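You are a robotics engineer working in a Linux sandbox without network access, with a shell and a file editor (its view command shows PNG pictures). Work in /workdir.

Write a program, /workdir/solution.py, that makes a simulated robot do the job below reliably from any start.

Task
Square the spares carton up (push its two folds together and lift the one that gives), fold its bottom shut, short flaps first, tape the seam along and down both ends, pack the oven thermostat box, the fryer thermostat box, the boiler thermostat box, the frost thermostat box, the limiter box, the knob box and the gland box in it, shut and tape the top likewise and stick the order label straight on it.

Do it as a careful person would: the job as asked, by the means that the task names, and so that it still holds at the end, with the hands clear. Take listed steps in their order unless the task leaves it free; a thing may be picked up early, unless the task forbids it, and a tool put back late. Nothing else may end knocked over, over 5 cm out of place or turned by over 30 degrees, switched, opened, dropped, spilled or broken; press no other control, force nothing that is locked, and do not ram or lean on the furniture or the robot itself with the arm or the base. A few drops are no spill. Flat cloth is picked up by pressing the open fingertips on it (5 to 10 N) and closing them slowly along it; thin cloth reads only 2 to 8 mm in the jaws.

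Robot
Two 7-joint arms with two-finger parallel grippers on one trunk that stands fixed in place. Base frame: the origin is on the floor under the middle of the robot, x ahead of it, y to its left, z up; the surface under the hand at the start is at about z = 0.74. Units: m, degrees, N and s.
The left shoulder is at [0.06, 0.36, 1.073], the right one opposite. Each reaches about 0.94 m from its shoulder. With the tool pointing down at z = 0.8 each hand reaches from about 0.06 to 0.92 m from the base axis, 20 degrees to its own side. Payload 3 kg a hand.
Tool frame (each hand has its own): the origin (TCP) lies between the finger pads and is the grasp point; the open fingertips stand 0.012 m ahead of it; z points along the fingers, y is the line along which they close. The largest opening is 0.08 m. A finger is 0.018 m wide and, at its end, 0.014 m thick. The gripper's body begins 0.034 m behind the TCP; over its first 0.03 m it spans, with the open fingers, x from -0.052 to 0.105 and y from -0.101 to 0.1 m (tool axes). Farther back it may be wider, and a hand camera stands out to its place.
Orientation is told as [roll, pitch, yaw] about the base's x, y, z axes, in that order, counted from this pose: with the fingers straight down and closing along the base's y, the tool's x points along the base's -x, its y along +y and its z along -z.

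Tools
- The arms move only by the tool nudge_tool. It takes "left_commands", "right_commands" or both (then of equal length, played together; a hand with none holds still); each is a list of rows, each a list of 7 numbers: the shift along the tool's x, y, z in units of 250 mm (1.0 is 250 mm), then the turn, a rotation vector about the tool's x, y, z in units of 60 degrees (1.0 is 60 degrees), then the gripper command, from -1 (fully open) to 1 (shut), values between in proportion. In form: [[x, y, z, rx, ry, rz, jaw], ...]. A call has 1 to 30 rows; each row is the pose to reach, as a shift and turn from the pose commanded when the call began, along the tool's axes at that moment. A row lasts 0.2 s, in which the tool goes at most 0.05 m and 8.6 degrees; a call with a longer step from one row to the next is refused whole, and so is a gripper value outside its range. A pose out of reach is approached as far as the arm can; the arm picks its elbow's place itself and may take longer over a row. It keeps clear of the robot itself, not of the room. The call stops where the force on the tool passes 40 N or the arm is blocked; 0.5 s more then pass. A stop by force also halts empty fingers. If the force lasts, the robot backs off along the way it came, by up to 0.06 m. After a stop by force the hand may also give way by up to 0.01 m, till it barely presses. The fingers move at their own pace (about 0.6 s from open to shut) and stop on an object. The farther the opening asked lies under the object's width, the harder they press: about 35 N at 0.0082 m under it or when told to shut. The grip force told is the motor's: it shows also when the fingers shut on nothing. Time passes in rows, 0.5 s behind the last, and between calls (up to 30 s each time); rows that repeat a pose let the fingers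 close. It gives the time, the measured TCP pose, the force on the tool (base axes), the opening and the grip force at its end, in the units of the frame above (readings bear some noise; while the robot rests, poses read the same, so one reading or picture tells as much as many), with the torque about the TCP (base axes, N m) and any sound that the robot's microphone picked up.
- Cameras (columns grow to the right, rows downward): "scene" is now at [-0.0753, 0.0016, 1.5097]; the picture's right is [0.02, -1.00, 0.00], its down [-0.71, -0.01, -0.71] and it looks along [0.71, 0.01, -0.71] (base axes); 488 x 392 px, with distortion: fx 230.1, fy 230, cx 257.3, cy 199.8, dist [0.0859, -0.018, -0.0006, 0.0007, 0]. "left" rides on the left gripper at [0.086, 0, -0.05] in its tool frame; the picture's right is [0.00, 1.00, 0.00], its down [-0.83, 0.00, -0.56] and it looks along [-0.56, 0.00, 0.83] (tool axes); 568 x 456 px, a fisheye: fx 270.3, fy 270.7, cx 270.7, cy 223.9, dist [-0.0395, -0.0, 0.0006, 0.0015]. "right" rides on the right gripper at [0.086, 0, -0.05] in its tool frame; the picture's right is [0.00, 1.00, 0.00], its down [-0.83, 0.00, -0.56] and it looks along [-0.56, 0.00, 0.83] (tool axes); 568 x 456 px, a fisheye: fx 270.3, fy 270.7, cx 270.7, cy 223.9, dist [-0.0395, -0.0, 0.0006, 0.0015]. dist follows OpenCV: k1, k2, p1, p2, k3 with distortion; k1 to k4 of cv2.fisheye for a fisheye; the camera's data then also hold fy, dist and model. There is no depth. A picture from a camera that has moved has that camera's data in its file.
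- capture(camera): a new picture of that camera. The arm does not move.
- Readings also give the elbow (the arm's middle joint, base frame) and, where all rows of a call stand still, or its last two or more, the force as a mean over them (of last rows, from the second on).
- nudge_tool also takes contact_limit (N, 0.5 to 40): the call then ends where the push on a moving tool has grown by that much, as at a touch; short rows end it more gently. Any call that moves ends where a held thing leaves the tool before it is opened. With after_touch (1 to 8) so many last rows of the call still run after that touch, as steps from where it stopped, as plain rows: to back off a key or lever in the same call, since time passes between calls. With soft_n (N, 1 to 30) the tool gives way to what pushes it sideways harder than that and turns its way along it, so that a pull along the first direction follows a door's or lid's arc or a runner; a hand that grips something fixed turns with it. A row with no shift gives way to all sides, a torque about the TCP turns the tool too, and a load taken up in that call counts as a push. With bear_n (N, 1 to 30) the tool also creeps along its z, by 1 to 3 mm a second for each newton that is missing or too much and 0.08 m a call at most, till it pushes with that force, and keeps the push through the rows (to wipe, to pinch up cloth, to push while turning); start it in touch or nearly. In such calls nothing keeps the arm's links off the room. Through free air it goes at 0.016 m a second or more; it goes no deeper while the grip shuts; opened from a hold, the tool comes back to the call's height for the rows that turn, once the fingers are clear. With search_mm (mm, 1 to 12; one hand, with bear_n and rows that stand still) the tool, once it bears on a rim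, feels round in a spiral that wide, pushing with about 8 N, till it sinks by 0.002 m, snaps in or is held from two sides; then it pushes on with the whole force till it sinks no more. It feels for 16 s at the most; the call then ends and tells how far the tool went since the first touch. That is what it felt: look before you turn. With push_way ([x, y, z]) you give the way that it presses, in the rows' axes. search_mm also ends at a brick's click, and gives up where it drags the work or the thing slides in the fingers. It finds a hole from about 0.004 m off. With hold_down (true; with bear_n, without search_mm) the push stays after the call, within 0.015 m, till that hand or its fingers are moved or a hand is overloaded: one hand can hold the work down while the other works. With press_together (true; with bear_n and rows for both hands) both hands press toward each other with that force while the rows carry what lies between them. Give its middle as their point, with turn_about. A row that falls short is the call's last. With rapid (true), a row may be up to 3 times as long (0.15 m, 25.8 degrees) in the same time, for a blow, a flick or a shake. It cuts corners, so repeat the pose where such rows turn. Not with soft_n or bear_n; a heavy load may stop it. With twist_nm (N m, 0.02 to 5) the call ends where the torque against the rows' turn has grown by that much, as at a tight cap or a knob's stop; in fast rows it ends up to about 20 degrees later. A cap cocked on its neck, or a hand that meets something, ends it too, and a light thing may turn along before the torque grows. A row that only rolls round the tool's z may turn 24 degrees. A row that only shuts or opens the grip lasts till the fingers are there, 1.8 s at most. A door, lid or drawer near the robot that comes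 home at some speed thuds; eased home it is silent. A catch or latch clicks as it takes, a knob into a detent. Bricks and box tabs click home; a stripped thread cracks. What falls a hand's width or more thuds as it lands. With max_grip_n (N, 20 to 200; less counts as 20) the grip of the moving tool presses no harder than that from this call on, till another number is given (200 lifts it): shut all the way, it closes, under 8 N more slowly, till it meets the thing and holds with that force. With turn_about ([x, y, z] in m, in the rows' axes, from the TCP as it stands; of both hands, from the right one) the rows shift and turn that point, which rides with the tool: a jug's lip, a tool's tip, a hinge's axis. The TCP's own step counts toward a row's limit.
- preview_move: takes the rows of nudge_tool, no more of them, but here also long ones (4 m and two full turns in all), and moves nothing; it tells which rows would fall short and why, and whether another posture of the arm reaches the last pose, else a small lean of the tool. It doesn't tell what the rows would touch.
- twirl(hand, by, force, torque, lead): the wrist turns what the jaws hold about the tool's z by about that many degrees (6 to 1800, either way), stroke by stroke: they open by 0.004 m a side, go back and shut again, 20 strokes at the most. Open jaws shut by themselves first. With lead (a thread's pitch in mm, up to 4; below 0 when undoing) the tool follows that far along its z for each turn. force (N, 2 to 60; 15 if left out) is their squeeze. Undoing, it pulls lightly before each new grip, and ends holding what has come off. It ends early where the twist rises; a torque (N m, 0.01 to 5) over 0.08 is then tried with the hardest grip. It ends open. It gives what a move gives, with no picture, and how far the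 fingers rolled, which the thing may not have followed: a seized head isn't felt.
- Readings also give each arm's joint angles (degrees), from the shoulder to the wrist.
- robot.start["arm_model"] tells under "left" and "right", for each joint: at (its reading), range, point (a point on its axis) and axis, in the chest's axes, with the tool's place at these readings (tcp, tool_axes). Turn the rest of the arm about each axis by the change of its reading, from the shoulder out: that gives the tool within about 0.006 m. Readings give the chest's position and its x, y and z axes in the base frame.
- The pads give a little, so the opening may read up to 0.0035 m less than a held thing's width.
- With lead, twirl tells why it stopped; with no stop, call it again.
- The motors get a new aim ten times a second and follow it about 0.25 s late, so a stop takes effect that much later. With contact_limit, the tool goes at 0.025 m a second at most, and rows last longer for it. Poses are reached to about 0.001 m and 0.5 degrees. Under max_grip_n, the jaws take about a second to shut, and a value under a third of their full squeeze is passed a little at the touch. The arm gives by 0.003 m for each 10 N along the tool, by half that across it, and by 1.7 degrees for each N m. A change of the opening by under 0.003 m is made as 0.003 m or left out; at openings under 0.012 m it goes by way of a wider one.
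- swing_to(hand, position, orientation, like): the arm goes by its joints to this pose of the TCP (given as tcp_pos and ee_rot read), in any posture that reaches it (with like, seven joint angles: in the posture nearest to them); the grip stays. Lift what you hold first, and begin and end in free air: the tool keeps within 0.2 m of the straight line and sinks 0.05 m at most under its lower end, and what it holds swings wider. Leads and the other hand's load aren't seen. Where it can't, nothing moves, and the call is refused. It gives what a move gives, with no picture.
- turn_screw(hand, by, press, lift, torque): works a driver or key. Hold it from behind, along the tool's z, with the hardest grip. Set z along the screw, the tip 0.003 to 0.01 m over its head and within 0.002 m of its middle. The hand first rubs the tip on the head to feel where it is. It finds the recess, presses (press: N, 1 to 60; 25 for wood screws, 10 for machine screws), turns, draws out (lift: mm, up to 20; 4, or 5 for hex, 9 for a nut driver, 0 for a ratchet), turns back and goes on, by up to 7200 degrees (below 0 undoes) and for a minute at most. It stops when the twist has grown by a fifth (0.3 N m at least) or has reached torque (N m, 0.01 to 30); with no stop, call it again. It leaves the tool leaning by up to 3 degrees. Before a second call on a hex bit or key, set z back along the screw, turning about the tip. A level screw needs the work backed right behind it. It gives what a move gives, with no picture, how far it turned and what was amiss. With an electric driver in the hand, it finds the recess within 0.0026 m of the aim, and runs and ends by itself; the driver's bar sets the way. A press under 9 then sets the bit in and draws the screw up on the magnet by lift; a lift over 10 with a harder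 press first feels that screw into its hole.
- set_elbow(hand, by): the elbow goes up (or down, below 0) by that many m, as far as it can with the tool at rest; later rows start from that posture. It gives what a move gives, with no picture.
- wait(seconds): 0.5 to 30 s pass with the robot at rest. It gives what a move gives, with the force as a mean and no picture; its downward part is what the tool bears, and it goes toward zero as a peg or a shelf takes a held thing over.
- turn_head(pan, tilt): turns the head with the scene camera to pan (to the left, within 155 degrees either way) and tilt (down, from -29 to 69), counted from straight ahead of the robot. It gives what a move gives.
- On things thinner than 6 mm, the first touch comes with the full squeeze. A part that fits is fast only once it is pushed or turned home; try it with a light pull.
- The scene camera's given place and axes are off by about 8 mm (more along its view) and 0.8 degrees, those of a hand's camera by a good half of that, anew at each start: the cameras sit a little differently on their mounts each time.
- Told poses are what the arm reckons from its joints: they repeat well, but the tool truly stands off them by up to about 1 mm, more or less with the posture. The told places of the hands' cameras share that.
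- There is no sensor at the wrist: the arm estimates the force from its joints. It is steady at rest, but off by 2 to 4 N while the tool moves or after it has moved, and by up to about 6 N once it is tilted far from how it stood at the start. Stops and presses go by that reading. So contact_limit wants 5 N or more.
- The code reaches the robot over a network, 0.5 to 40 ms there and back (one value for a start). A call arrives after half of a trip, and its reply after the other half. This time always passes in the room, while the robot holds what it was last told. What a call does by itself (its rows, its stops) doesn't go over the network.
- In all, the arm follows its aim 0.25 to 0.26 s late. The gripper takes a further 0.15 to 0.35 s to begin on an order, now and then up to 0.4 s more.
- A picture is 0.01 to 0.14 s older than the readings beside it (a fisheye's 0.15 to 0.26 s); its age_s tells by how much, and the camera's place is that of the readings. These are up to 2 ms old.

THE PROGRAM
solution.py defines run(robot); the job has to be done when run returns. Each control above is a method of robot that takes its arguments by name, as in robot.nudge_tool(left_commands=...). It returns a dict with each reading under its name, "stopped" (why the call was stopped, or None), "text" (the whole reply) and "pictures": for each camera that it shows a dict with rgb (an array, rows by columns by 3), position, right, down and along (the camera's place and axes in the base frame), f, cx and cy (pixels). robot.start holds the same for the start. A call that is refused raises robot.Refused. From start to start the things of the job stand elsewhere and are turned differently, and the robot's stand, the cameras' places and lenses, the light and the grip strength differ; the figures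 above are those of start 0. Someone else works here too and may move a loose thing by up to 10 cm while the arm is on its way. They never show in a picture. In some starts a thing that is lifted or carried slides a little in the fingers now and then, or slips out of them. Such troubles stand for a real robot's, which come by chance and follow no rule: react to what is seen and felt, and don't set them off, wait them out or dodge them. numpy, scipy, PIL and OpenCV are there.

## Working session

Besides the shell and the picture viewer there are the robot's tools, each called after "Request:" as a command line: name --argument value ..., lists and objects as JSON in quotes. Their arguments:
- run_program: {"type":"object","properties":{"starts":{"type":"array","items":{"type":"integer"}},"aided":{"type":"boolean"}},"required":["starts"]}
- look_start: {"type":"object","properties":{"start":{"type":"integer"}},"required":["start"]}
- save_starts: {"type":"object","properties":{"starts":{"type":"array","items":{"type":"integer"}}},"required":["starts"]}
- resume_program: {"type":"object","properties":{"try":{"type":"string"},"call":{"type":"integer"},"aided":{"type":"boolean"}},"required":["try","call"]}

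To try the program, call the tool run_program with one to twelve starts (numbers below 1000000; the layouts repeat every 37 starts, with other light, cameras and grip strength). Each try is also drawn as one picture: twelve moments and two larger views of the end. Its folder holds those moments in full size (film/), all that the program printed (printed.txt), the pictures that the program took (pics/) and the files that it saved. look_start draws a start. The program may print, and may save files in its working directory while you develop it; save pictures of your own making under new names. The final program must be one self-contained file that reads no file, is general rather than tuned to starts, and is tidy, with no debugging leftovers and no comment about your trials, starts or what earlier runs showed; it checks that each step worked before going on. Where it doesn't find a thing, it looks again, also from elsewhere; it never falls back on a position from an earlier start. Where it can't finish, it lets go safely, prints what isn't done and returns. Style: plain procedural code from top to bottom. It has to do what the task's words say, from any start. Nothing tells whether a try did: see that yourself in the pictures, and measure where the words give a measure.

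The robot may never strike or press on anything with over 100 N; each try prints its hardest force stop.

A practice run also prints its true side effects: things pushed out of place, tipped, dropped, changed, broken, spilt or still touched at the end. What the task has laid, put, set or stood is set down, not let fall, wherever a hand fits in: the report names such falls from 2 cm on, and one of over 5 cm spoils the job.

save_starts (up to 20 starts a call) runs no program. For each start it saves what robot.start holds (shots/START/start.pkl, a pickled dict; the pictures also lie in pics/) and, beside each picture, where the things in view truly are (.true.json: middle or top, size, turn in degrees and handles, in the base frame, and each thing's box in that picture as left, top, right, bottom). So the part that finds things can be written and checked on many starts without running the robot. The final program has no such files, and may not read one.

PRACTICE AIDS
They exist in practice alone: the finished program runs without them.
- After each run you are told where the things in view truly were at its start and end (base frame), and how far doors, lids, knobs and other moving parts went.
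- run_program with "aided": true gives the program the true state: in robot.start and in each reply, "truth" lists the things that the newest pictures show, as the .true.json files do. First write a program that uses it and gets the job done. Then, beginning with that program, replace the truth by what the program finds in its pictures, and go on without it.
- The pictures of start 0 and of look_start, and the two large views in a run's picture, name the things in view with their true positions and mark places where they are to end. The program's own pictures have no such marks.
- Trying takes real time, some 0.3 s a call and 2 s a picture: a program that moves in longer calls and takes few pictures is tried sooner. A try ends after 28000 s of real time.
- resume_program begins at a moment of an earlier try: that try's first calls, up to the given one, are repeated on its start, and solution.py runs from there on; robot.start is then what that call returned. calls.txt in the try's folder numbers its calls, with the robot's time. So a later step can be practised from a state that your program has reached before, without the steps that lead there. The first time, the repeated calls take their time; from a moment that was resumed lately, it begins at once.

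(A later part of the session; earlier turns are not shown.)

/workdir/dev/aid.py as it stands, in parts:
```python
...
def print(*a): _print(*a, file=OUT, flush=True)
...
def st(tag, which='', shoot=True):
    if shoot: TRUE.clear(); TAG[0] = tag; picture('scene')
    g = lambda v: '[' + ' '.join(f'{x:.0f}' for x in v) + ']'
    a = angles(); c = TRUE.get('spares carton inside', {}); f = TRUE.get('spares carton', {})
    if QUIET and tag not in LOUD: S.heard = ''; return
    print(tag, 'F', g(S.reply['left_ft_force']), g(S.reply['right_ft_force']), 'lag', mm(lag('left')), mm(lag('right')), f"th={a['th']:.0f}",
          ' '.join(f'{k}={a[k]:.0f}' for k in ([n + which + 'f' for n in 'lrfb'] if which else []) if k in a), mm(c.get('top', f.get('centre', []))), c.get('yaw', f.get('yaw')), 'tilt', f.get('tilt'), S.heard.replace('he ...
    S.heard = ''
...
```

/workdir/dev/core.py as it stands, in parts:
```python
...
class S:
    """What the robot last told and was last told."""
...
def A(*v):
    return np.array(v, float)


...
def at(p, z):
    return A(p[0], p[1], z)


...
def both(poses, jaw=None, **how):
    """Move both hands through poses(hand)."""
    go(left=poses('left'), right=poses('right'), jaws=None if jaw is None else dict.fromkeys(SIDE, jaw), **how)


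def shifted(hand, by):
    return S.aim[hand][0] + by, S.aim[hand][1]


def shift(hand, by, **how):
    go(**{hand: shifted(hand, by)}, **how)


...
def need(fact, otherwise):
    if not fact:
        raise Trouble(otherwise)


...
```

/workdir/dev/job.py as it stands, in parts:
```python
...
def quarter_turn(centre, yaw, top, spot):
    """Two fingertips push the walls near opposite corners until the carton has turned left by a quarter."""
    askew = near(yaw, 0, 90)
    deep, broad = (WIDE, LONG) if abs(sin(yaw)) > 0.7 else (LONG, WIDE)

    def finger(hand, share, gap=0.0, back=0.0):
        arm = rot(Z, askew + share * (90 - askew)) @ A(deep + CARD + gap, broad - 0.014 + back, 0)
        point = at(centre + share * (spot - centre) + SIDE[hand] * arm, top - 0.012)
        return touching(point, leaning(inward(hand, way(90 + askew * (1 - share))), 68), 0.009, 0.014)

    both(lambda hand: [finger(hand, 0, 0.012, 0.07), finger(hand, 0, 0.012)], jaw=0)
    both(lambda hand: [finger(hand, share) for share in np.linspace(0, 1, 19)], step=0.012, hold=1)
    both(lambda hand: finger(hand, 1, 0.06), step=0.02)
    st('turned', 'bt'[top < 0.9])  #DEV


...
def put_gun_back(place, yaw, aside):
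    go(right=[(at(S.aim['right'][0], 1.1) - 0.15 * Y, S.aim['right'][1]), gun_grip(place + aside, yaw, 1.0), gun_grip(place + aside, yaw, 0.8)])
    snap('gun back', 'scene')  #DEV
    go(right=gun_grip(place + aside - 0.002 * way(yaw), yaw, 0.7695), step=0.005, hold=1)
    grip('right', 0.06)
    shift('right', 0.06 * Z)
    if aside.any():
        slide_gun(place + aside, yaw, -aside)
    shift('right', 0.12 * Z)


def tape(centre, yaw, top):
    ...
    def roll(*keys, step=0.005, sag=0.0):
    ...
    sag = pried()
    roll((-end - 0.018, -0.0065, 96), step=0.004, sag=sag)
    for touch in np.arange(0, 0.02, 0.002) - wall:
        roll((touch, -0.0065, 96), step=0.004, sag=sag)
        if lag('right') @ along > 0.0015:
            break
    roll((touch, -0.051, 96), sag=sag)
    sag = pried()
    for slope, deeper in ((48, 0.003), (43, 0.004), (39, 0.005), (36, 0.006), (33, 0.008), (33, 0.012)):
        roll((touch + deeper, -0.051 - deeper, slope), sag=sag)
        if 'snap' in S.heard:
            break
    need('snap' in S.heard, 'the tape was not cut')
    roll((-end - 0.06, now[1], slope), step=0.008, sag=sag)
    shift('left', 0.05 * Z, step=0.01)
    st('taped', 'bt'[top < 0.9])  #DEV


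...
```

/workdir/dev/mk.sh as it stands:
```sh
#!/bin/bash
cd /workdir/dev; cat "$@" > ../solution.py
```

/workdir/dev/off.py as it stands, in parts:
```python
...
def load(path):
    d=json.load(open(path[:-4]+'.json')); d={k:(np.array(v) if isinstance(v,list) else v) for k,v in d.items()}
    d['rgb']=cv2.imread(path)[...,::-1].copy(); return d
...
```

```bash
cd /workdir/dev; cat aid.py main.py m.sh lg.sh lv.py cam.py offl.py c1.py
```

```text
import pickle
OUT = open('log.txt', 'w')
_print = print
def print(*a): _print(*a, file=OUT, flush=True)
LOG, TRUE, TAG, QUIET, LOUD = [], {}, [""], True, ("end", "taped", "flipped", "done", "dabbed", "turned")
def record(camera, reply):
    t = reply.get('truth') or []
    if isinstance(t, dict): t = t.get('things', t)
    TRUE.update({x['name']: x for x in t})
    LOG.append({'cam': camera, 'tag': TAG[0], 'pic': reply['pictures'][camera], 'truth': t, 'pose': {h: pose(h) for h in SIDE}, 'open': {h: opening(h) for h in SIDE}})
def dump(): pickle.dump(LOG, open('log.pkl', 'wb'))
def mm(v): return '[' + ' '.join(f'{1000 * x:.0f}' for x in v) + ']'
def qq(): return 'qL' + str(np.round(S.reply['left_joint angles']).astype(int)).replace('  ', ' ') + ' qR' + str(np.round(S.reply['right_joint angles']).astype(int)).replace('  ', ' ')
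def angles():
    a = {''.join(w[0] for w in n[14:].split()): t['now'] for n, t in TRUE.items() if n.startswith('spares carton') and 'now' in t}
    a['th'] = a.get('lw') or a.get('rw') or 180 - a.get('bw', 180)
    return a
def st(tag, which='', shoot=True):
    if shoot: TRUE.clear(); TAG[0] = tag; picture('scene')
    g = lambda v: '[' + ' '.join(f'{x:.0f}' for x in v) + ']'
    a = angles(); c = TRUE.get('spares carton inside', {}); f = TRUE.get('spares carton', {})
    if QUIET and tag not in LOUD: S.heard = ''; return
    print(tag, 'F', g(S.reply['left_ft_force']), g(S.reply['right_ft_force']), 'lag', mm(lag('left')), mm(lag('right')), f"th={a['th']:.0f}",
          ' '.join(f'{k}={a[k]:.0f}' for k in ([n + which + 'f' for n in 'lrfb'] if which else []) if k in a), mm(c.get('top', f.get('centre', []))), c.get('yaw', f.get('yaw')), 'tilt', f.get('tilt'), S.heard.replace('heard: ', ' '))
    S.heard = ''
def true_flat():
    c = TRUE['spares carton inside']; u = way(c['yaw'])
    return at(A(*c['top']) + 0.045 * np.cross(Z, u) + 0.085 * u, 0), c['yaw']
def true_carton():
    th = angles()['th'] or 90
    if 'spares carton inside' in TRUE:
        c = TRUE['spares carton inside']; up = 1 if c['top'][2] > 0.85 else -1; u = way(c['yaw']); n = up * np.cross(Z, u)
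        return at(A(*c['top']) - 0.085 * n + 0.085 * (cos(th) * u + sin(th) * n), 0), c['yaw'], th
    c = TRUE['spares carton']; up = 1 if c['centre'][2] > 0.84 else -1; u = way(c['yaw']); n = up * np.cross(Z, u)
    return at(A(*c['centre']) + 0.002 * n + 0.085 * (cos(th) * u + sin(th) * n), 0), c['yaw'], th
def see_carton(top):
    TRUE.clear(); TAG[0] = 'look'; picture('scene')
    if S.aim['left'][1][2, 2] > -0.5: picture('left')
    picture('right')
    c, yaw, th = true_carton(); print('   carton', mm(c), yaw, th); return c, yaw
def snap(tag, cam):
    TRUE.clear(); TAG[0] = tag; picture(cam); t = TRUE.get('red tape gun'); p, R = pose('right')
    if t and tag.startswith('gun'): print('  ', tag, mm(BRACE @ R.T @ (t['centre'] - p)), t['yaw'], t['tilt'], opening('right'))
def see_gun(close=False):
    if close: TRUE.clear(); TAG[0] = 'gun hover'; picture('right')
    t = TRUE.get('red tape gun')
    if not t: picture('right'); t = TRUE['red tape gun']
    return at(A(*t['centre']) + rot(Z, t['yaw']) @ A(-0.042, -0.017, 0), 0), t['yaw']
class Count:
    def __init__(s, robot, n): s.r, s.n = robot, n
    def __getattr__(s, k):
        v = getattr(s.r, k)
        if k in ('start', 'Refused'): return v
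        def f(**a):
            out = v(**a); s.n += 1; return out
        return f
def true_box(name):
    t = TRUE[name + ' box']
    if t['tilt'] > 3: print('   TILTED', name, t)
    return Block(at(t['centre'], 0), t['yaw'], BOXES[name])
def see_box(name, box, hand):
    TRUE.clear(); TAG[0] = 'box ' + name; picture(hand)
    if name + ' box' not in TRUE: print('   not in hand picture'); picture('scene')
    b = true_box(name); b = b._replace(yaw=near(b.yaw, box.yaw, 180))
    if np.linalg.norm(b.centre - box.centre) > 0.003: print('   MOVED', name, mm(b.centre - box.centre), round(b.yaw - box.yaw))
    return b
def show_boxes():
    TRUE.clear(); TAG[0] = 'inside'; picture('left')
    print('  ', ' '.join(f"{k[:3]}{mm(t['centre'])}{near(t['yaw'], 90, 180):.0f}/{t['tilt']}" for k, t in TRUE.items() if k.endswith(' box') and np.linalg.norm(at(t['centre'], 0) - SPOT) < 0.14))
def held(hand='left'):
    TRUE.clear(); TAG[0] = 'held'; picture(hand); p, R = pose(hand)
    for k, t in TRUE.items():
        if k.endswith(' box') and t['centre'][2] > 0.85: print('   held', k, mm(R.T @ (t['centre'] - p)), t['tilt'])
def see_label(close=False):
    TRUE.clear(); TAG[0] = 'label hover' if close else 'label'; picture('right' if close else 'scene')
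    if 'order label' not in TRUE: picture('right')
    t = TRUE['order label']; return at(t['centre'], 0), near(t['yaw'] + 90, 0, 180)
def lb(tag):
    TRUE.clear(); TAG[0] = 'label ' + tag; picture('scene'); picture('left'); t = TRUE.get('order label', {}); g = lambda v: '[' + ' '.join(f'{x:.0f}' for x in v) + ']'
    if QUIET and tag not in LOUD: S.heard = ''; return
    print(tag, 'F', g(S.reply['left_ft_force']), g(S.reply['right_ft_force']), 'lag', mm(lag('left')), mm(lag('right')), opening('right'), mm(t.get('centre', [])), t.get('yaw'), t.get('tilt'), t.get('foot_top_z'), S.heard); S.heard = ''
def true_feeder():
    c, h = see_label(); return Block(c + 0.026 * way(h), h, (0.118, 0.12, 0.076))
def see_roller():
    snap('gun start', 'left'); return ROLLER

FROM, CALL, UNTIL = 'start', 0, 'end'
SPOT, GUN = A(0.635, -0.01, 0), None
def run(robot):
    global SPOT, GUN
    robot = Count(robot, CALL); begin(robot); on = [False]
    def stage(name):
        if name == FROM: on[0] = True
        if on[0]: print('==', name, 'call', robot.n, 't', S.reply['clock'])
        if name == UNTIL: on[0] = False
        return on[0]
    def all_boxes():
        TRUE.clear(); picture('scene'); picture('left'); picture('right'); return {k: true_box(k) for k in BOXES}
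    try:
        if stage('start'):
            park = lambda hand: (A(0.4, 0.5 * SIDE[hand], 1.1), DOWN)
            both(park, hold=1); TAG[0] = 'first'; picture('scene'); middle, yaw = true_flat()
            for hand in SIDE:
                for turn in (0, -90, -180):
                    go(**{hand: (at(middle - 0.045 * way(turn * SIDE[hand]), 1.05), upright(turn * SIDE[hand]))}, hold=1); TAG[0] = 'flat'; picture(hand)
                go(**{hand: park(hand)}); settle(hand)
            both(lambda hand: (A(0.6, 0.32 * SIDE[hand], 1.14), DOWN), hold=1); TAG[0] = 'survey'; boxes = all_boxes(); go(right=park('right'))
            middle, yaw = true_flat(); GUN = see_gun(); SPOT = A(0.635, max(-0.01, GUN[0][1] + 0.31), 0); print(SPOT, GUN)
            clear_away(boxes, [Block(middle, yaw, (0.41, 0.275, 0.016))], [(SPOT, 0.265), (middle - 0.205 * way(yaw), 0.09)], SPOT)
            go(left=(A(0.45, 0.45, 1.1), DOWN), right=(A(0.45, -0.45, 1.1), DOWN))
        if stage('square'):
            picture('scene'); square_up(*true_flat(), SPOT); stand_back(SPOT)
        if stage('shorts'):
            crease_shorts(*see_carton(BOTTOM_UP), BOTTOM_UP); stand_back(SPOT)
        if stage('trap'):
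            crease_long(*see_carton(BOTTOM_UP), BOTTOM_UP, False, 40); stand_back(SPOT)
            crease_long(*see_carton(BOTTOM_UP), BOTTOM_UP, True, 70); stand_back(SPOT)
        if stage('turn1'):
            quarter_turn(*see_carton(BOTTOM_UP), BOTTOM_UP, SPOT); stand_back(SPOT)
        if stage('tape1'):
            c = see_carton(BOTTOM_UP); GUN = take_gun(*see_gun(), true_feeder()); tape(*c, BOTTOM_UP); put_gun_back(*GUN); stand_back(SPOT)
        if stage('flip'):
            flip(*see_carton(BOTTOM_UP), SPOT); stand_back(SPOT)
        if stage('splay'):
            splay(*see_carton(TOP_UP)); stand_back(SPOT)
        if stage('turn2'):
            quarter_turn(*see_carton(TOP_UP), TOP_UP, SPOT); stand_back(SPOT)
        if stage('pack'):
            pack(all_boxes(), SPOT); stand_back(SPOT)
        if stage('trap2'):
            crease_long(*see_carton(TOP_UP), TOP_UP, False, 0); stand_back(SPOT)
            crease_long(*see_carton(TOP_UP), TOP_UP, True, 70); stand_back(SPOT)
        if stage('turn3'):
            quarter_turn(*see_carton(TOP_UP), TOP_UP, SPOT); stand_back(SPOT)
        if stage('tape2'):
            c = see_carton(TOP_UP); GUN = take_gun(*see_gun(), true_feeder()); tape(*c, TOP_UP); put_gun_back(*GUN); stand_back(SPOT)
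        if stage('label'):
            take_label(*see_label()); stick_label(*see_carton(TOP_UP), TOP_UP); stand_back(SPOT); lb('done'); picture('right')
        stage('end')
    except Trouble as e: _print('TROUBLE', e); print('TROUBLE', e, qq()); st('end', 'b')
    finally: dump()
#!/bin/bash
# m.sh FROM CALL UNTIL [spot y]
cd /workdir/dev
sed -i "s/^FROM, CALL, UNTIL = .*/FROM, CALL, UNTIL = '$1', $2, '$3'/" main.py
[ -n "$4" ] && sed -i "s/^SPOT, GUN = .*/SPOT, GUN = A(0.635, $4, 0), None/" main.py
./mk.sh core.py aid.py job.py pack.py label.py main.py
#!/bin/bash
d=$(ls -d /workdir/runs/*/ | sort | tail -1); [ -n "$1" ] && d=$(ls -d /workdir/runs/$1*/ | head -1)
sed 's/ tilt 90//; s/; the commanded pose is now the measured one//; s/ (the readings are from after the stop)//' $d/log.txt | cut -c1-170
import sys, glob, pickle, cv2, numpy as np
# lv.py RUN scale cols tagfilter(comma; prefix cam/) [crop x0,y0,x1,y1] : montage from log.pkl
run = sorted(glob.glob('/workdir/runs/' + sys.argv[1] + '*/'))[-1]
L = pickle.load(open(run + 'log.pkl', 'rb')); sc, cols = float(sys.argv[2]), int(sys.argv[3])
if sys.argv[4] == 'list':
    print(' '.join(f"{i}:{e['cam'][0]}/{e['tag']}" for i, e in enumerate(L))); sys.exit()
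sel = []
for w in sys.argv[4].split(','):
    if w.lstrip('-').isdigit(): sel.append(int(w) % len(L))
    else:
        c, t = w.split('/') if '/' in w else ('', w)
        sel += [i for i, e in enumerate(L) if e['tag'].startswith(t) and e['cam'].startswith(c)]
crop = list(map(int, sys.argv[5].split(','))) if len(sys.argv) > 5 else None
ims = []
for i in sel:
    im = L[i]['pic']['rgb'][..., ::-1].copy()
    if L[i]['cam'] != 'scene': im = im[::-1, ::-1].copy() if len(sys.argv) > 6 else im
    if crop: im = im[crop[1]:crop[3], crop[0]:crop[2]]
    im = cv2.resize(im, None, fx=sc, fy=sc, interpolation=cv2.INTER_CUBIC if sc > 1 else cv2.INTER_AREA)
    cv2.putText(im, f"{i} {L[i]['cam'][0]} {L[i]['tag']}", (3, 12), 0, 0.4, (0, 255, 255), 1); ims.append(im)
H = max(i.shape[0] for i in ims); W = max(i.shape[1] for i in ims)
ims = [cv2.copyMakeBorder(i, 0, H - i.shape[0], 0, W - i.shape[1], cv2.BORDER_CONSTANT) for i in ims]
while len(ims) % cols: ims.append(np.zeros_like(ims[0]))
im = np.vstack([np.hstack(ims[i:i + cols]) for i in range(0, len(ims), cols)]); cv2.imwrite('/workdir/view/a.png', im); print(run, im.shape)

def cam_axes(pic): return np.column_stack([pic['right'], pic['down'], pic['along']])
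def project(pic, P):
    P = np.asarray(P, float); q = (P.reshape(-1, 3) - pic['position']) @ cam_axes(pic); k = pic['dist']
    if pic['model'] == 'fisheye':
        r = np.hypot(q[:, 0], q[:, 1]) + 1e-12; t = np.arctan2(r, q[:, 2]); t2 = t * t
        s = t * (1 + t2 * (k[0] + t2 * (k[1] + t2 * (k[2] + t2 * k[3])))) / r; x, y = q[:, 0] * s, q[:, 1] * s
    else:
        z = np.maximum(q[:, 2], 1e-3); a, b = q[:, 0] / z, q[:, 1] / z; r2 = np.minimum(a * a + b * b, 4.0)
        s = 1 + r2 * (k[0] + r2 * (k[1] + r2 * k[4]))
        x = a * s + 2 * k[2] * a * b + k[3] * (r2 + 2 * a * a); y = b * s + k[2] * (r2 + 2 * b * b) + 2 * k[3] * a * b
    return np.column_stack([pic['f'] * x + pic['cx'], pic['fy'] * y + pic['cy']]).reshape(P.shape[:-1] + (2,))
def rays(pic, uv):
    uv = np.asarray(uv, float).reshape(-1, 2); K = np.array([[pic['f'], 0, pic['cx']], [0, pic['fy'], pic['cy']], [0, 0, 1]]); k = np.asarray(pic['dist'], float)
    if pic['model'] == 'fisheye':
        x, y = (uv[:, 0] - pic['cx']) / pic['f'], (uv[:, 1] - pic['cy']) / pic['fy']; td = np.hypot(x, y) + 1e-12; t = td.copy()
        for _ in range(8): t = td / (1 + t * t * (k[0] + t * t * (k[1] + t * t * (k[2] + t * t * k[3]))))
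        d = np.column_stack([np.sin(t) * x / td, np.sin(t) * y / td, np.cos(t)])
    else:
        n = cv2.undistortPoints(uv.reshape(-1, 1, 2), K, k).reshape(-1, 2); d = np.column_stack([n, np.ones(len(n))]); d /= np.linalg.norm(d, axis=1)[:, None]
    return d @ cam_axes(pic).T
def on_plane(pic, uv, z):
    d = rays(pic, uv); return pic['position'] + d * ((z - pic['position'][2]) / d[:, 2])[:, None]
def ortho(pic, origin, ex, ey, w, h, res):
    """picture of the plane through origin; columns along ex, rows along ey"""
    i, j = np.meshgrid(np.arange(w), np.arange(h))
    P = np.asarray(origin) + res * (i[..., None] * np.asarray(ex) + j[..., None] * np.asarray(ey))
    uv = project(pic, P).astype(np.float32)
    return cv2.remap(pic['rgb'], uv[..., 0], uv[..., 1], cv2.INTER_LINEAR)
import pickle, types
exec(open('/workdir/dev/core.py').read())
def load(n=5):
    S.robot = types.SimpleNamespace(start=pickle.load(open(f'/workdir/shots/{n}/start.pkl','rb'))); begin(S.robot)
load()
np.set_printoptions(precision=3, suppress=True, linewidth=160)
import json, glob
def truth(n):
    T = {}
    for f in sorted(glob.glob(f'/workdir/shots/{n}/pics/*.true.json')):
        t = json.load(open(f)); t = t.get('things', t) if isinstance(t, dict) else t
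        T.update({x['name']: x for x in t})
    return T
def flat_of(T):
    c = T['spares carton inside']; u = way(c['yaw'])
    return at(A(*c['top']) + 0.045 * np.cross(Z, u) + 0.085 * u, 0), c['yaw']
def looking(eye, target, up=Z):
    d = unit(target - eye); r = unit(np.cross(d, up)); dn = np.cross(d, r)
    C = np.column_stack([A(0, 1, 0), A(-0.83, 0, -0.56), A(-0.56, 0, 0.83)]); u, _, v = np.linalg.svd(C); C = u @ v
    R = np.column_stack([r, dn, d]) @ C.T
    return eye - R @ A(0.086, 0, -0.05), R

def run(robot):
    begin(robot); S.jaw['right'] = 0
    centre, top, along, leftward = A(0.636, -0.009, 0), 0.845, X, Y
    def gun(x, z, slope, sag):
        R = rot(leftward, -slope) @ np.column_stack([Z, along, leftward])
        return at(centre + x * along, top + z) - R @ ROLLER, R @ BRACE @ rot(Z, -sag)
    now = A(*NOW); S.aim['right'] = gun(*now); print(mm(lag('right')))
    def roll(*keys, step=0.005, sag=0.0):
        rows, S.heard = [], ''
        for key in np.column_stack([keys, np.full(len(keys), sag)]):
            count = max(np.linalg.norm(key[:2] - now[:2]) / step, abs(key[2:] - now[2:]).sum() / 5, 1)
            rows.extend(np.linspace(now, key, int(np.ceil(count)) + 1)[1:])
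            now[:] = key
        play({'right': [gun(*row) for row in rows + rows[-1:]]})
        print('  ', np.round(now[:2] * 1000), np.round(now[2:]), opening('right'), np.round(1000 * lag('right'), 1), S.reply['right_ft_force'], S.heard[7:])
    try:
        for key in KEYS: roll(key)
        roll((-0.184, now[1], now[2]))
        shift('left', 0.11 * Z + 0.05 * Y, step=0.02)
        go(left=looking(A(0.44, 0.19, 0.93), A(0.49, -0.01, 0.80)), hold=2); TAG[0] = 'side'; picture('left')
    except Trouble as e: print('TROUBLE', e)
    finally: dump()
NOW = (-0.1365, -0.051, 96, 0)
KEYS = [(-0.1365, -0.051, 62)] + [(-0.1365, -0.051 - 0.0005 * i, b) for i, b in enumerate((58, 54, 51, 48, 45, 42, 39, 36))] + [(-0.1365, -0.0545 - 0.003 * i, 36) for i in range(1, 6)]
```

```bash
cd /workdir/dev; python3 - <<'E'
s=open('job.py').read()
old=s[s.index("    for slope, deeper in ((48, 0.003)"):s.index("    shift('left', 0.05 * Z, step=0.01)\n    st('taped'")]
new='''    roll((touch - 0.001, -0.053, 62), sag=sag)
    sounds = S.heard
    for slope, deeper in ((48, 0), (44, 0), (40, 0), (37, 0), (35, 0.002), (33, 0.005), (33, 0.009)):
        roll((touch - 0.001 + deeper, now[1] - 0.0006, slope), sag=sag)
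        sounds += S.heard
        if slope <= 40 and sounds.rfind('snap') > sounds.rfind('rip'):
            break
    need('snap' in sounds, 'the tape was not cut')
    roll((-end - 0.06, now[1], slope), step=0.008, sag=sag)
    roll((-end - 0.045, 0.03, 8), step=0.02)
'''
s=s.replace(old,new)
s=s.replace("(at(S.aim['right'][0], 1.1) - 0.15 * Y, S.aim['right'][1]), gun_grip","shifted('right', A(0.06, -0.15, 0)), gun_grip")
s=s.replace("    both(lambda hand: [finger(hand, 0, 0.012, 0.07), finger(hand, 0, 0.012)], jaw=0)\n","    both(lambda hand: finger(hand, 0, 0.012, 0.07), jaw=0, hold=2, options={'max_grip_n': 200})\n    both(lambda hand: finger(hand, 0, 0.012))\n")
open('job.py','w').write(s)
E
./m.sh tape2 412 end -0.01
```

```text
(no output)
```

Request:
resume_program --try "086_start3" --call 412 --aided true

```text
start 3: the program ran to its end; ended at 819 s after 90 calls; force stops 1, the hardest at 40 N; side effects: sp label is still touched; picture: runs/090_start3/film.png
truly, at the start (base frame, m): spares carton middle [0.541, 0.021, 0.742], turned -86.0 degrees; oven thermostat box middle [0.521, 0.266, 0.76], turned -95.0 degrees; spares carton inside top [0.496, 0.018, 0.828], turned -86.0 degrees; fryer thermostat box middle [0.631, 0.237, 0.76], turned -100.0 degrees; boiler thermostat box middle [0.757, 0.014, 0.76], turned 98.0 degrees; frost thermostat box middle [0.531, 0.356, 0.76], turned -173.0 degrees; limiter box middle [0.628, 0.341, 0.758], turned 80.0 degrees; knob box middle [0.79, 0.166, 0.761], turned -110.0 degrees; gland box middle [0.755, 0.395, 0.755], turned 13.0 degrees; order label middle [0.703, -0.528, 0.815], turned -93.0 degrees; spares carton back top flap middle [0.648, -0.141, 0.752], turned to 0.0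 degrees (shut 90.0, open 0.0); spares carton back wall middle [0.554, -0.148, 0.752], turned to 178.0 degrees (shut 90.0, open 0.0); spares carton front top flap middle [0.634, 0.028, 0.742], turned to 0.0 degrees (shut 90.0, open 0.0); spares carton left top flap middle [0.628, 0.063, 0.749], turned to 0.0 degrees (shut 90.0, open 0.0); spares carton back bottom flap middle [0.46, -0.155, 0.752], turned to 0.0 degrees (shut 90.0, open 0.0); spares carton left wall middle [0.538, 0.056, 0.749], turned to 2.0 degrees (shut 90.0, open 0.0)
truly, at the end (base frame, m): order label middle [0.63, -0.056, 0.845], turned -87.0 degrees; spares carton back top flap middle [0.635, -0.053, 0.843], turned to 90.1 degrees (shut 90.0, open 0.0); spares carton left top flap middle [0.557, -0.009, 0.839], turned to 89.9 degrees (shut 90.0, open 0.0); spares carton back wall middle [0.635, -0.097, 0.792], turned to 90.1 degrees (shut 90.0, open 0.0); spares carton front top flap middle [0.636, 0.034, 0.843], turned to 90.2 degrees (shut 90.0, open 0.0); spares carton right top flap middle [0.714, -0.01, 0.839], turned to 89.9 degrees (shut 90.0, open 0.0); spares carton left wall middle [0.514, -0.009, 0.792], turned to 89.9 degrees (shut 90.0, open 0.0); spares carton right wall middle [0.757, -0.01, 0.792], turned to 89.9 degrees (shut 90.0, open 0.0); red tape gun middle [0.726, -0.34, 0.769], turned 4.0 degrees; label feeder middle [0.729, -0.529, 0.777], turned -93.0 degrees; carton leaflet middle [1.035, 0.058, 0.873], turned -90.0 degrees
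truly, parts that move: spares carton back top flap turns from 90 (shut) to 0 (open) degrees: 0 at the start, -25.2 to 90.3 on the way, 90.1 at the end; spares carton back wall turns from 90 (shut) to 0 (open) degrees: 178 at the start, 45 to 178 on the way, 90.1 at the end; spares carton front top flap turns from 90 (shut) to 0 (open) degrees: 0 at the start, -24.6 to 90.3 on the way, 90.2 at the end; spares carton left top flap turns from 90 (shut) to 0 (open) degrees: 0 at the start, 0 to 99.5 on the way, 89.9 at the end; spares carton back bottom flap turns from 90 (shut) to 0 (open) degrees: 0 at the start, 0 to 90.3 on the way, 90 at the end; spares carton left wall turns from 90 (shut) to 0 (open) degrees: 2 at the start, 2 to 135 on the way, 89.9 at the end; spares carton front bottom flap turns from 90 (shut) to 0 (open) degrees: 0 at the start, 0 to 90.3 on the way, 90 at the end; spares carton left bottom flap turns from 90 (shut) to 0 (open) degrees: 0 at the start, 0 to 99.4 on the way, 89.7 at the end
TROUBLE stopped in row 21 (left hand): the force on the tool passed its limit at 40 N (the readings are from after the stop); the commanded pose is now the measured one
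```

```bash
cd /workdir/dev; ./lg.sh
```

```text
== tape2 call 412 t 669.0
   carton [635 -9 0] 0.0 89.9
   aside [-0 0 0]
   gun gripped [-43 18 -1] 4.0 0 0.022
   force 20.6
   gun lifted [-43 17 -1] 4.0 0 0.022
   gun start [-41 16 0] -12.0 89 0.022
   [154. -54.] [3. 0.] 0.022 [1 -1 1] 
   [116. -54.] [3. 0.] 0.0232 [-1 0 -1] rip
   [116.  -8.] [3. 0.] 0.0232 [-0 0 0] snap, rip, rip
   [54.  8.] [10.  0.] 0.0226 [1 -0 -5] rip, rip
   [-116.    8.] [10.  0.] 0.022 [1 1 -5] rip, rip, rip
   [-142.    1.] [96.  0.] 0.022 [2 1 -1] 
   [-142.   -6.] [96.  0.] 0.022 [2 1 -1] 
   [-136.   -6.] [96.  0.] 0.022 [2 1 -1] 
   [-136.  -51.] [96.  0.] 0.022 [2 1 -1] rip
   [-138.  -53.] [62.  0.] 0.022 [2 1 -2] 
   [-138.  -54.] [48.  0.] 0.022 [1 1 -1] 
   [-138.  -54.] [44.  0.] 0.022 [1 1 -2] 
   [-138.  -55.] [40.  0.] 0.022 [1 1 -1] 
   [-138.  -55.] [37.  0.] 0.022 [1 1 -1] snap
   [-184.  -55.] [37.  0.] 0.022 [1 2 -2] 
   [-169.   30.] [8. 0.] 0.022 [1 2 -1] 
taped F [1 2 0] [1 2 -3] lag [1 -0 -1] [0 1 -1] th=90 ltf=90 ftf=90 btf=90 [635 78 792] 0.0 
   gun back [-43 17 -1] 4.0 0 0.022
== label call 460 t 766.7
   carton [635 -9 0] 0.0 89.9
   settle right [-44.  13.  41. 140.  95.  77. -61.] [ -4.  10.   0. 140. 100.  85. -61.]
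TROUBLE stopped in row 21 (left hand): the force on the tool passed its limit at 40 N qL[ 21 42 18 92 -16 49 45] qR[ -9  9 -1 141 94 88 -60]
end F [-0 -0 0] [1 2 1] lag [0 0 0] [-0 0 -0] th=90  [636 77 792] 0.0 
```

```bash
cd /workdir/dev; tail -12 /workdir/runs/090_start3/calls.txt | cut -c1-250; python3 lv.py 090 1 3 list; python3 lv.py 090 0.9 3 "left/label,right/label"
```

```text
491 803.7 s capture
492 805.0 s nudge_tool
493 805.0 s capture
494 805.0 s capture
495 807.5 s nudge_tool
496 807.5 s capture
497 807.5 s capture
498 809.4 s nudge_tool
499 810.5 s nudge_tool
500 814.0 s nudge_tool
501 818.6 s nudge_tool
502 818.6 s capture
0:s/look 1:l/look 2:r/look 3:s/label 4:r/gun hover 5:s/gun gripped 6:s/gun lifted 7:l/gun start 8:s/tent 9:s/taped 10:s/gun back 11:s/label 12:r/label hover 13:s/label in 14:l/label in 15:s/label shut 16:l/label shut 17:s/label up 18:l/label up 19:s/look 20:l/look 21:r/look 22:s/label over 23:l/label over 24:r/label over 25:s/label laid 26:l/label laid 27:s/label pressed 28:l/label pressed 29:s/label open 30:l/label open 31:s/label out 32:l/label out 33:s/end
/workdir/runs/090_start3/ (1640, 1533, 3)
```

View /workdir/view/a.png

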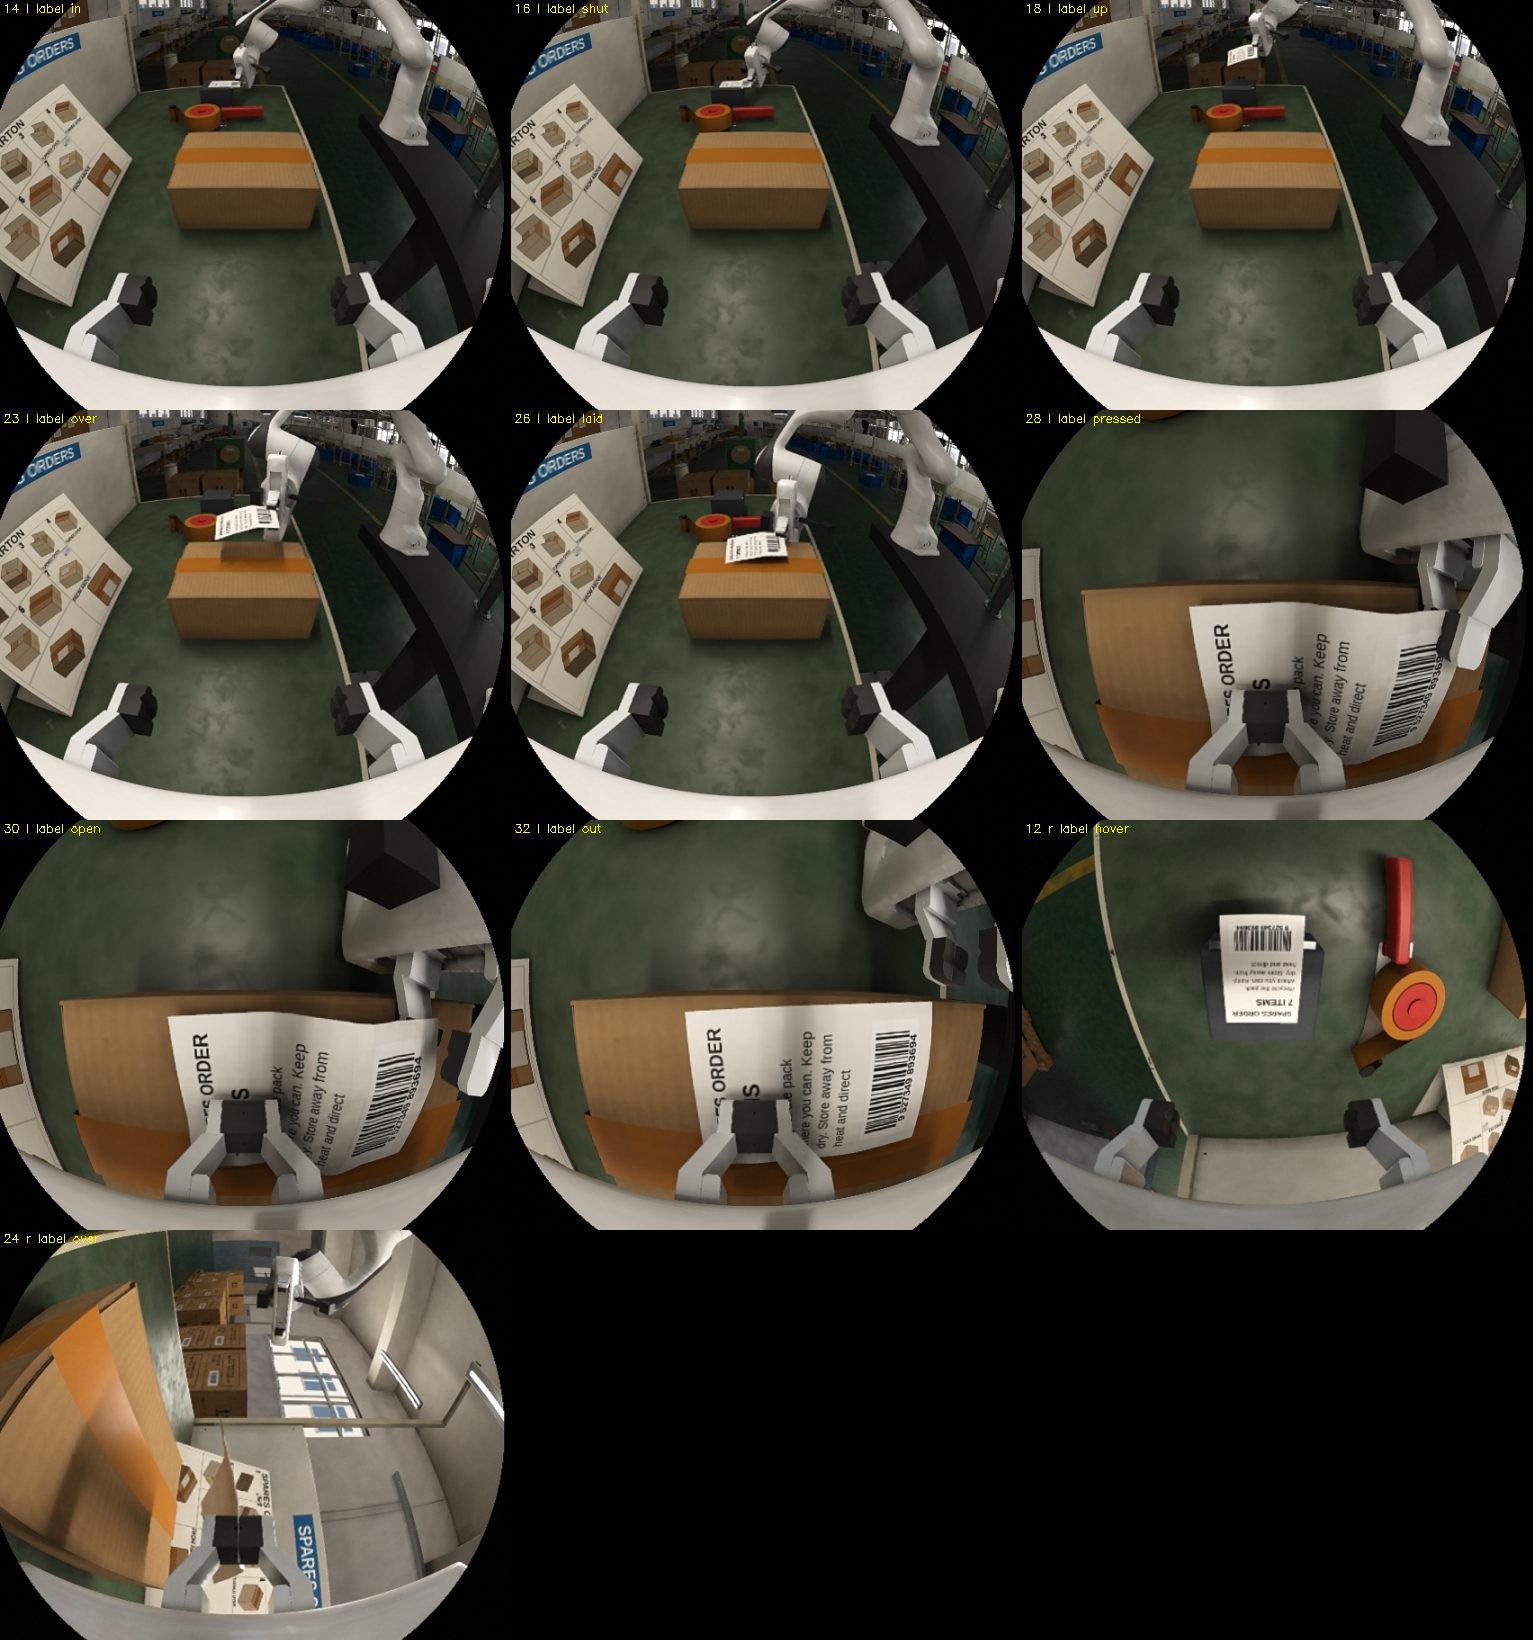

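```bash
cd /workdir/dev; python3 - <<'E'
import pickle,glob,numpy as np,cv2
exec(open('core.py').read()); exec(open('cam.py').read())
for r in ('090_start3','075_start5'):
    try: L=pickle.load(open(f'/workdir/runs/{r}/log.pkl','rb'))
    except Exception as e: print(e); continue
    for e in L:
        if e['tag'].startswith('label') and e['cam']=='left':
            t=[x for x in e['truth'] if x['name']=='order label']
            if t: print(r,e['tag'],t[0]['centre'],t[0]['yaw'],t[0]['tilt'],np.round(e['pose']['right'][0],4))
L=pickle.load(open('/workdir/runs/090_start3/log.pkl','rb'))
print([x for x in L[14]['truth'] if 'leaflet' in x['name']])
im=L[14]['pic']['rgb'][80:350,0:160,::-1]
cv2.imwrite('/workdir/view/a.png',cv2.resize(im,None,fx=3,fy=3,interpolation=cv2.INTER_CUBIC))
E
ls /workdir/view | head -40
```

```text
090_start3 label in [0.703, -0.528, 0.815] -93.0 0 [ 0.6504 -0.5546  0.8193]
090_start3 label shut [0.703, -0.528, 0.822] -93.0 0 [ 0.6501 -0.5533  0.8244]
090_start3 label up [0.718, -0.54, 0.932] -87.0 44 [ 0.671  -0.5561  0.9644]
090_start3 label over [0.632, -0.053, 0.91] -88.0 20 [ 0.5836 -0.0831  0.9248]
090_start3 label laid [0.633, -0.052, 0.858] -88.0 15 [ 0.5836 -0.0831  0.8677]
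090_start3 label pressed [0.632, -0.053, 0.859] -88.0 30 [ 0.5833 -0.0831  0.8667]
090_start3 label open [0.632, -0.053, 0.859] -88.0 31 [ 0.5837 -0.083   0.8745]
090_start3 label out [0.63, -0.056, 0.847] -87.0 5 [ 0.5737 -0.1181  0.875 ]
075_start5 label in [0.675, -0.485, 0.815] -90.0 0 [ 0.6227 -0.5148  0.82  ]
075_start5 label shut [0.675, -0.485, 0.822] -90.0 0 [ 0.6225 -0.5133  0.8253]
075_start5 label up [0.69, -0.496, 0.93] -83.0 44 [ 0.6428 -0.5149  0.9655]
075_start5 label over [0.636, -0.075, 0.91] -87.0 21 [ 0.5866 -0.1065  0.9267]
075_start5 label laid [0.637, -0.074, 0.858] -87.0 14 [ 0.5869 -0.106   0.869 ]
075_start5 label pressed [0.636, -0.074, 0.859] -87.0 31 [ 0.5869 -0.1059  0.8691]
075_start5 label open [0.636, -0.075, 0.857] -90.0 38 [ 0.5871 -0.1061  0.8757]
075_start5 label out [0.632, -0.076, 0.846] -90.0 3 [ 0.5779 -0.1411  0.8775]
075_start5 label wiped [0.625, -0.08, 0.845] -92.0 0 [ 0.5481 -0.2611  1.0072]
075_start5 label wiped [0.629, -0.082, 0.845] -91.0 0 [ 0.548  -0.261   1.0073]
075_start5 label wiped [0.658, -0.084, 0.845] -91.0 0 [ 0.5481 -0.261   1.0073]
075_start5 label wiped [0.65, -0.088, 0.845] -92.0 0 [ 0.5481 -0.2611  1.0072]
075_start5 label done [0.65, -0.088, 0.845] -92.0 0 [ 0.6298 -0.3614  1.    ]
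[]
a.png
b.png
```

View /workdir/view/a.png

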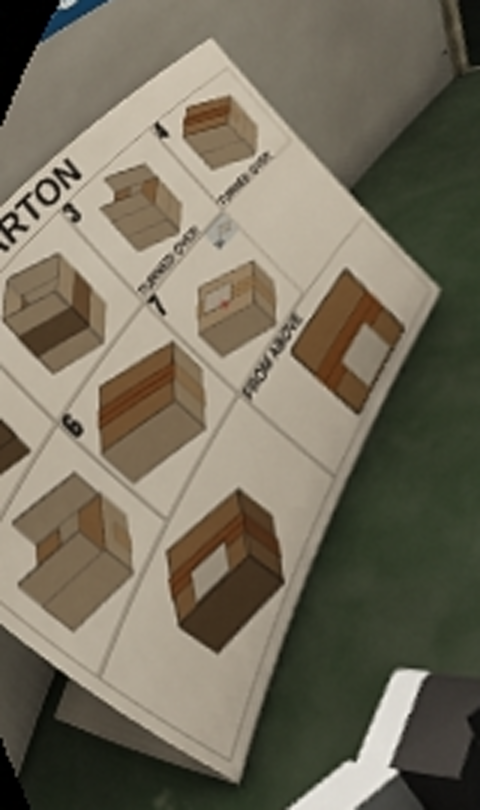

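```bash
cd /workdir/dev; python3 - <<'E'
import pickle,glob,numpy as np,cv2
L=pickle.load(open('/workdir/runs/090_start3/log.pkl','rb'))
print(sorted({x['name'] for e in L for x in e['truth']}))
im=cv2.imread('/workdir/runs/090_start3/film.png'); print(im.shape)
h=im.shape[0]; cv2.imwrite('/workdir/view/a.png', im[int(h*0.58):])
E
```

```text
['boiler thermostat box', 'carton leaflet', 'frost thermostat box', 'fryer thermostat box', 'gland box', 'knob box', 'label feeder', 'limiter box', 'order label', 'oven thermostat box', 'red tape gun', 'spares carton', 'spares carton back bottom flap', 'spares carton back top flap', 'spares carton back wall', 'spares carton front top flap', 'spares carton inside', 'spares carton left top flap', 'spares carton left wall', 'spares carton right bottom flap', 'spares carton right top flap', 'spares carton right wall']
(1000, 1280, 3)
```

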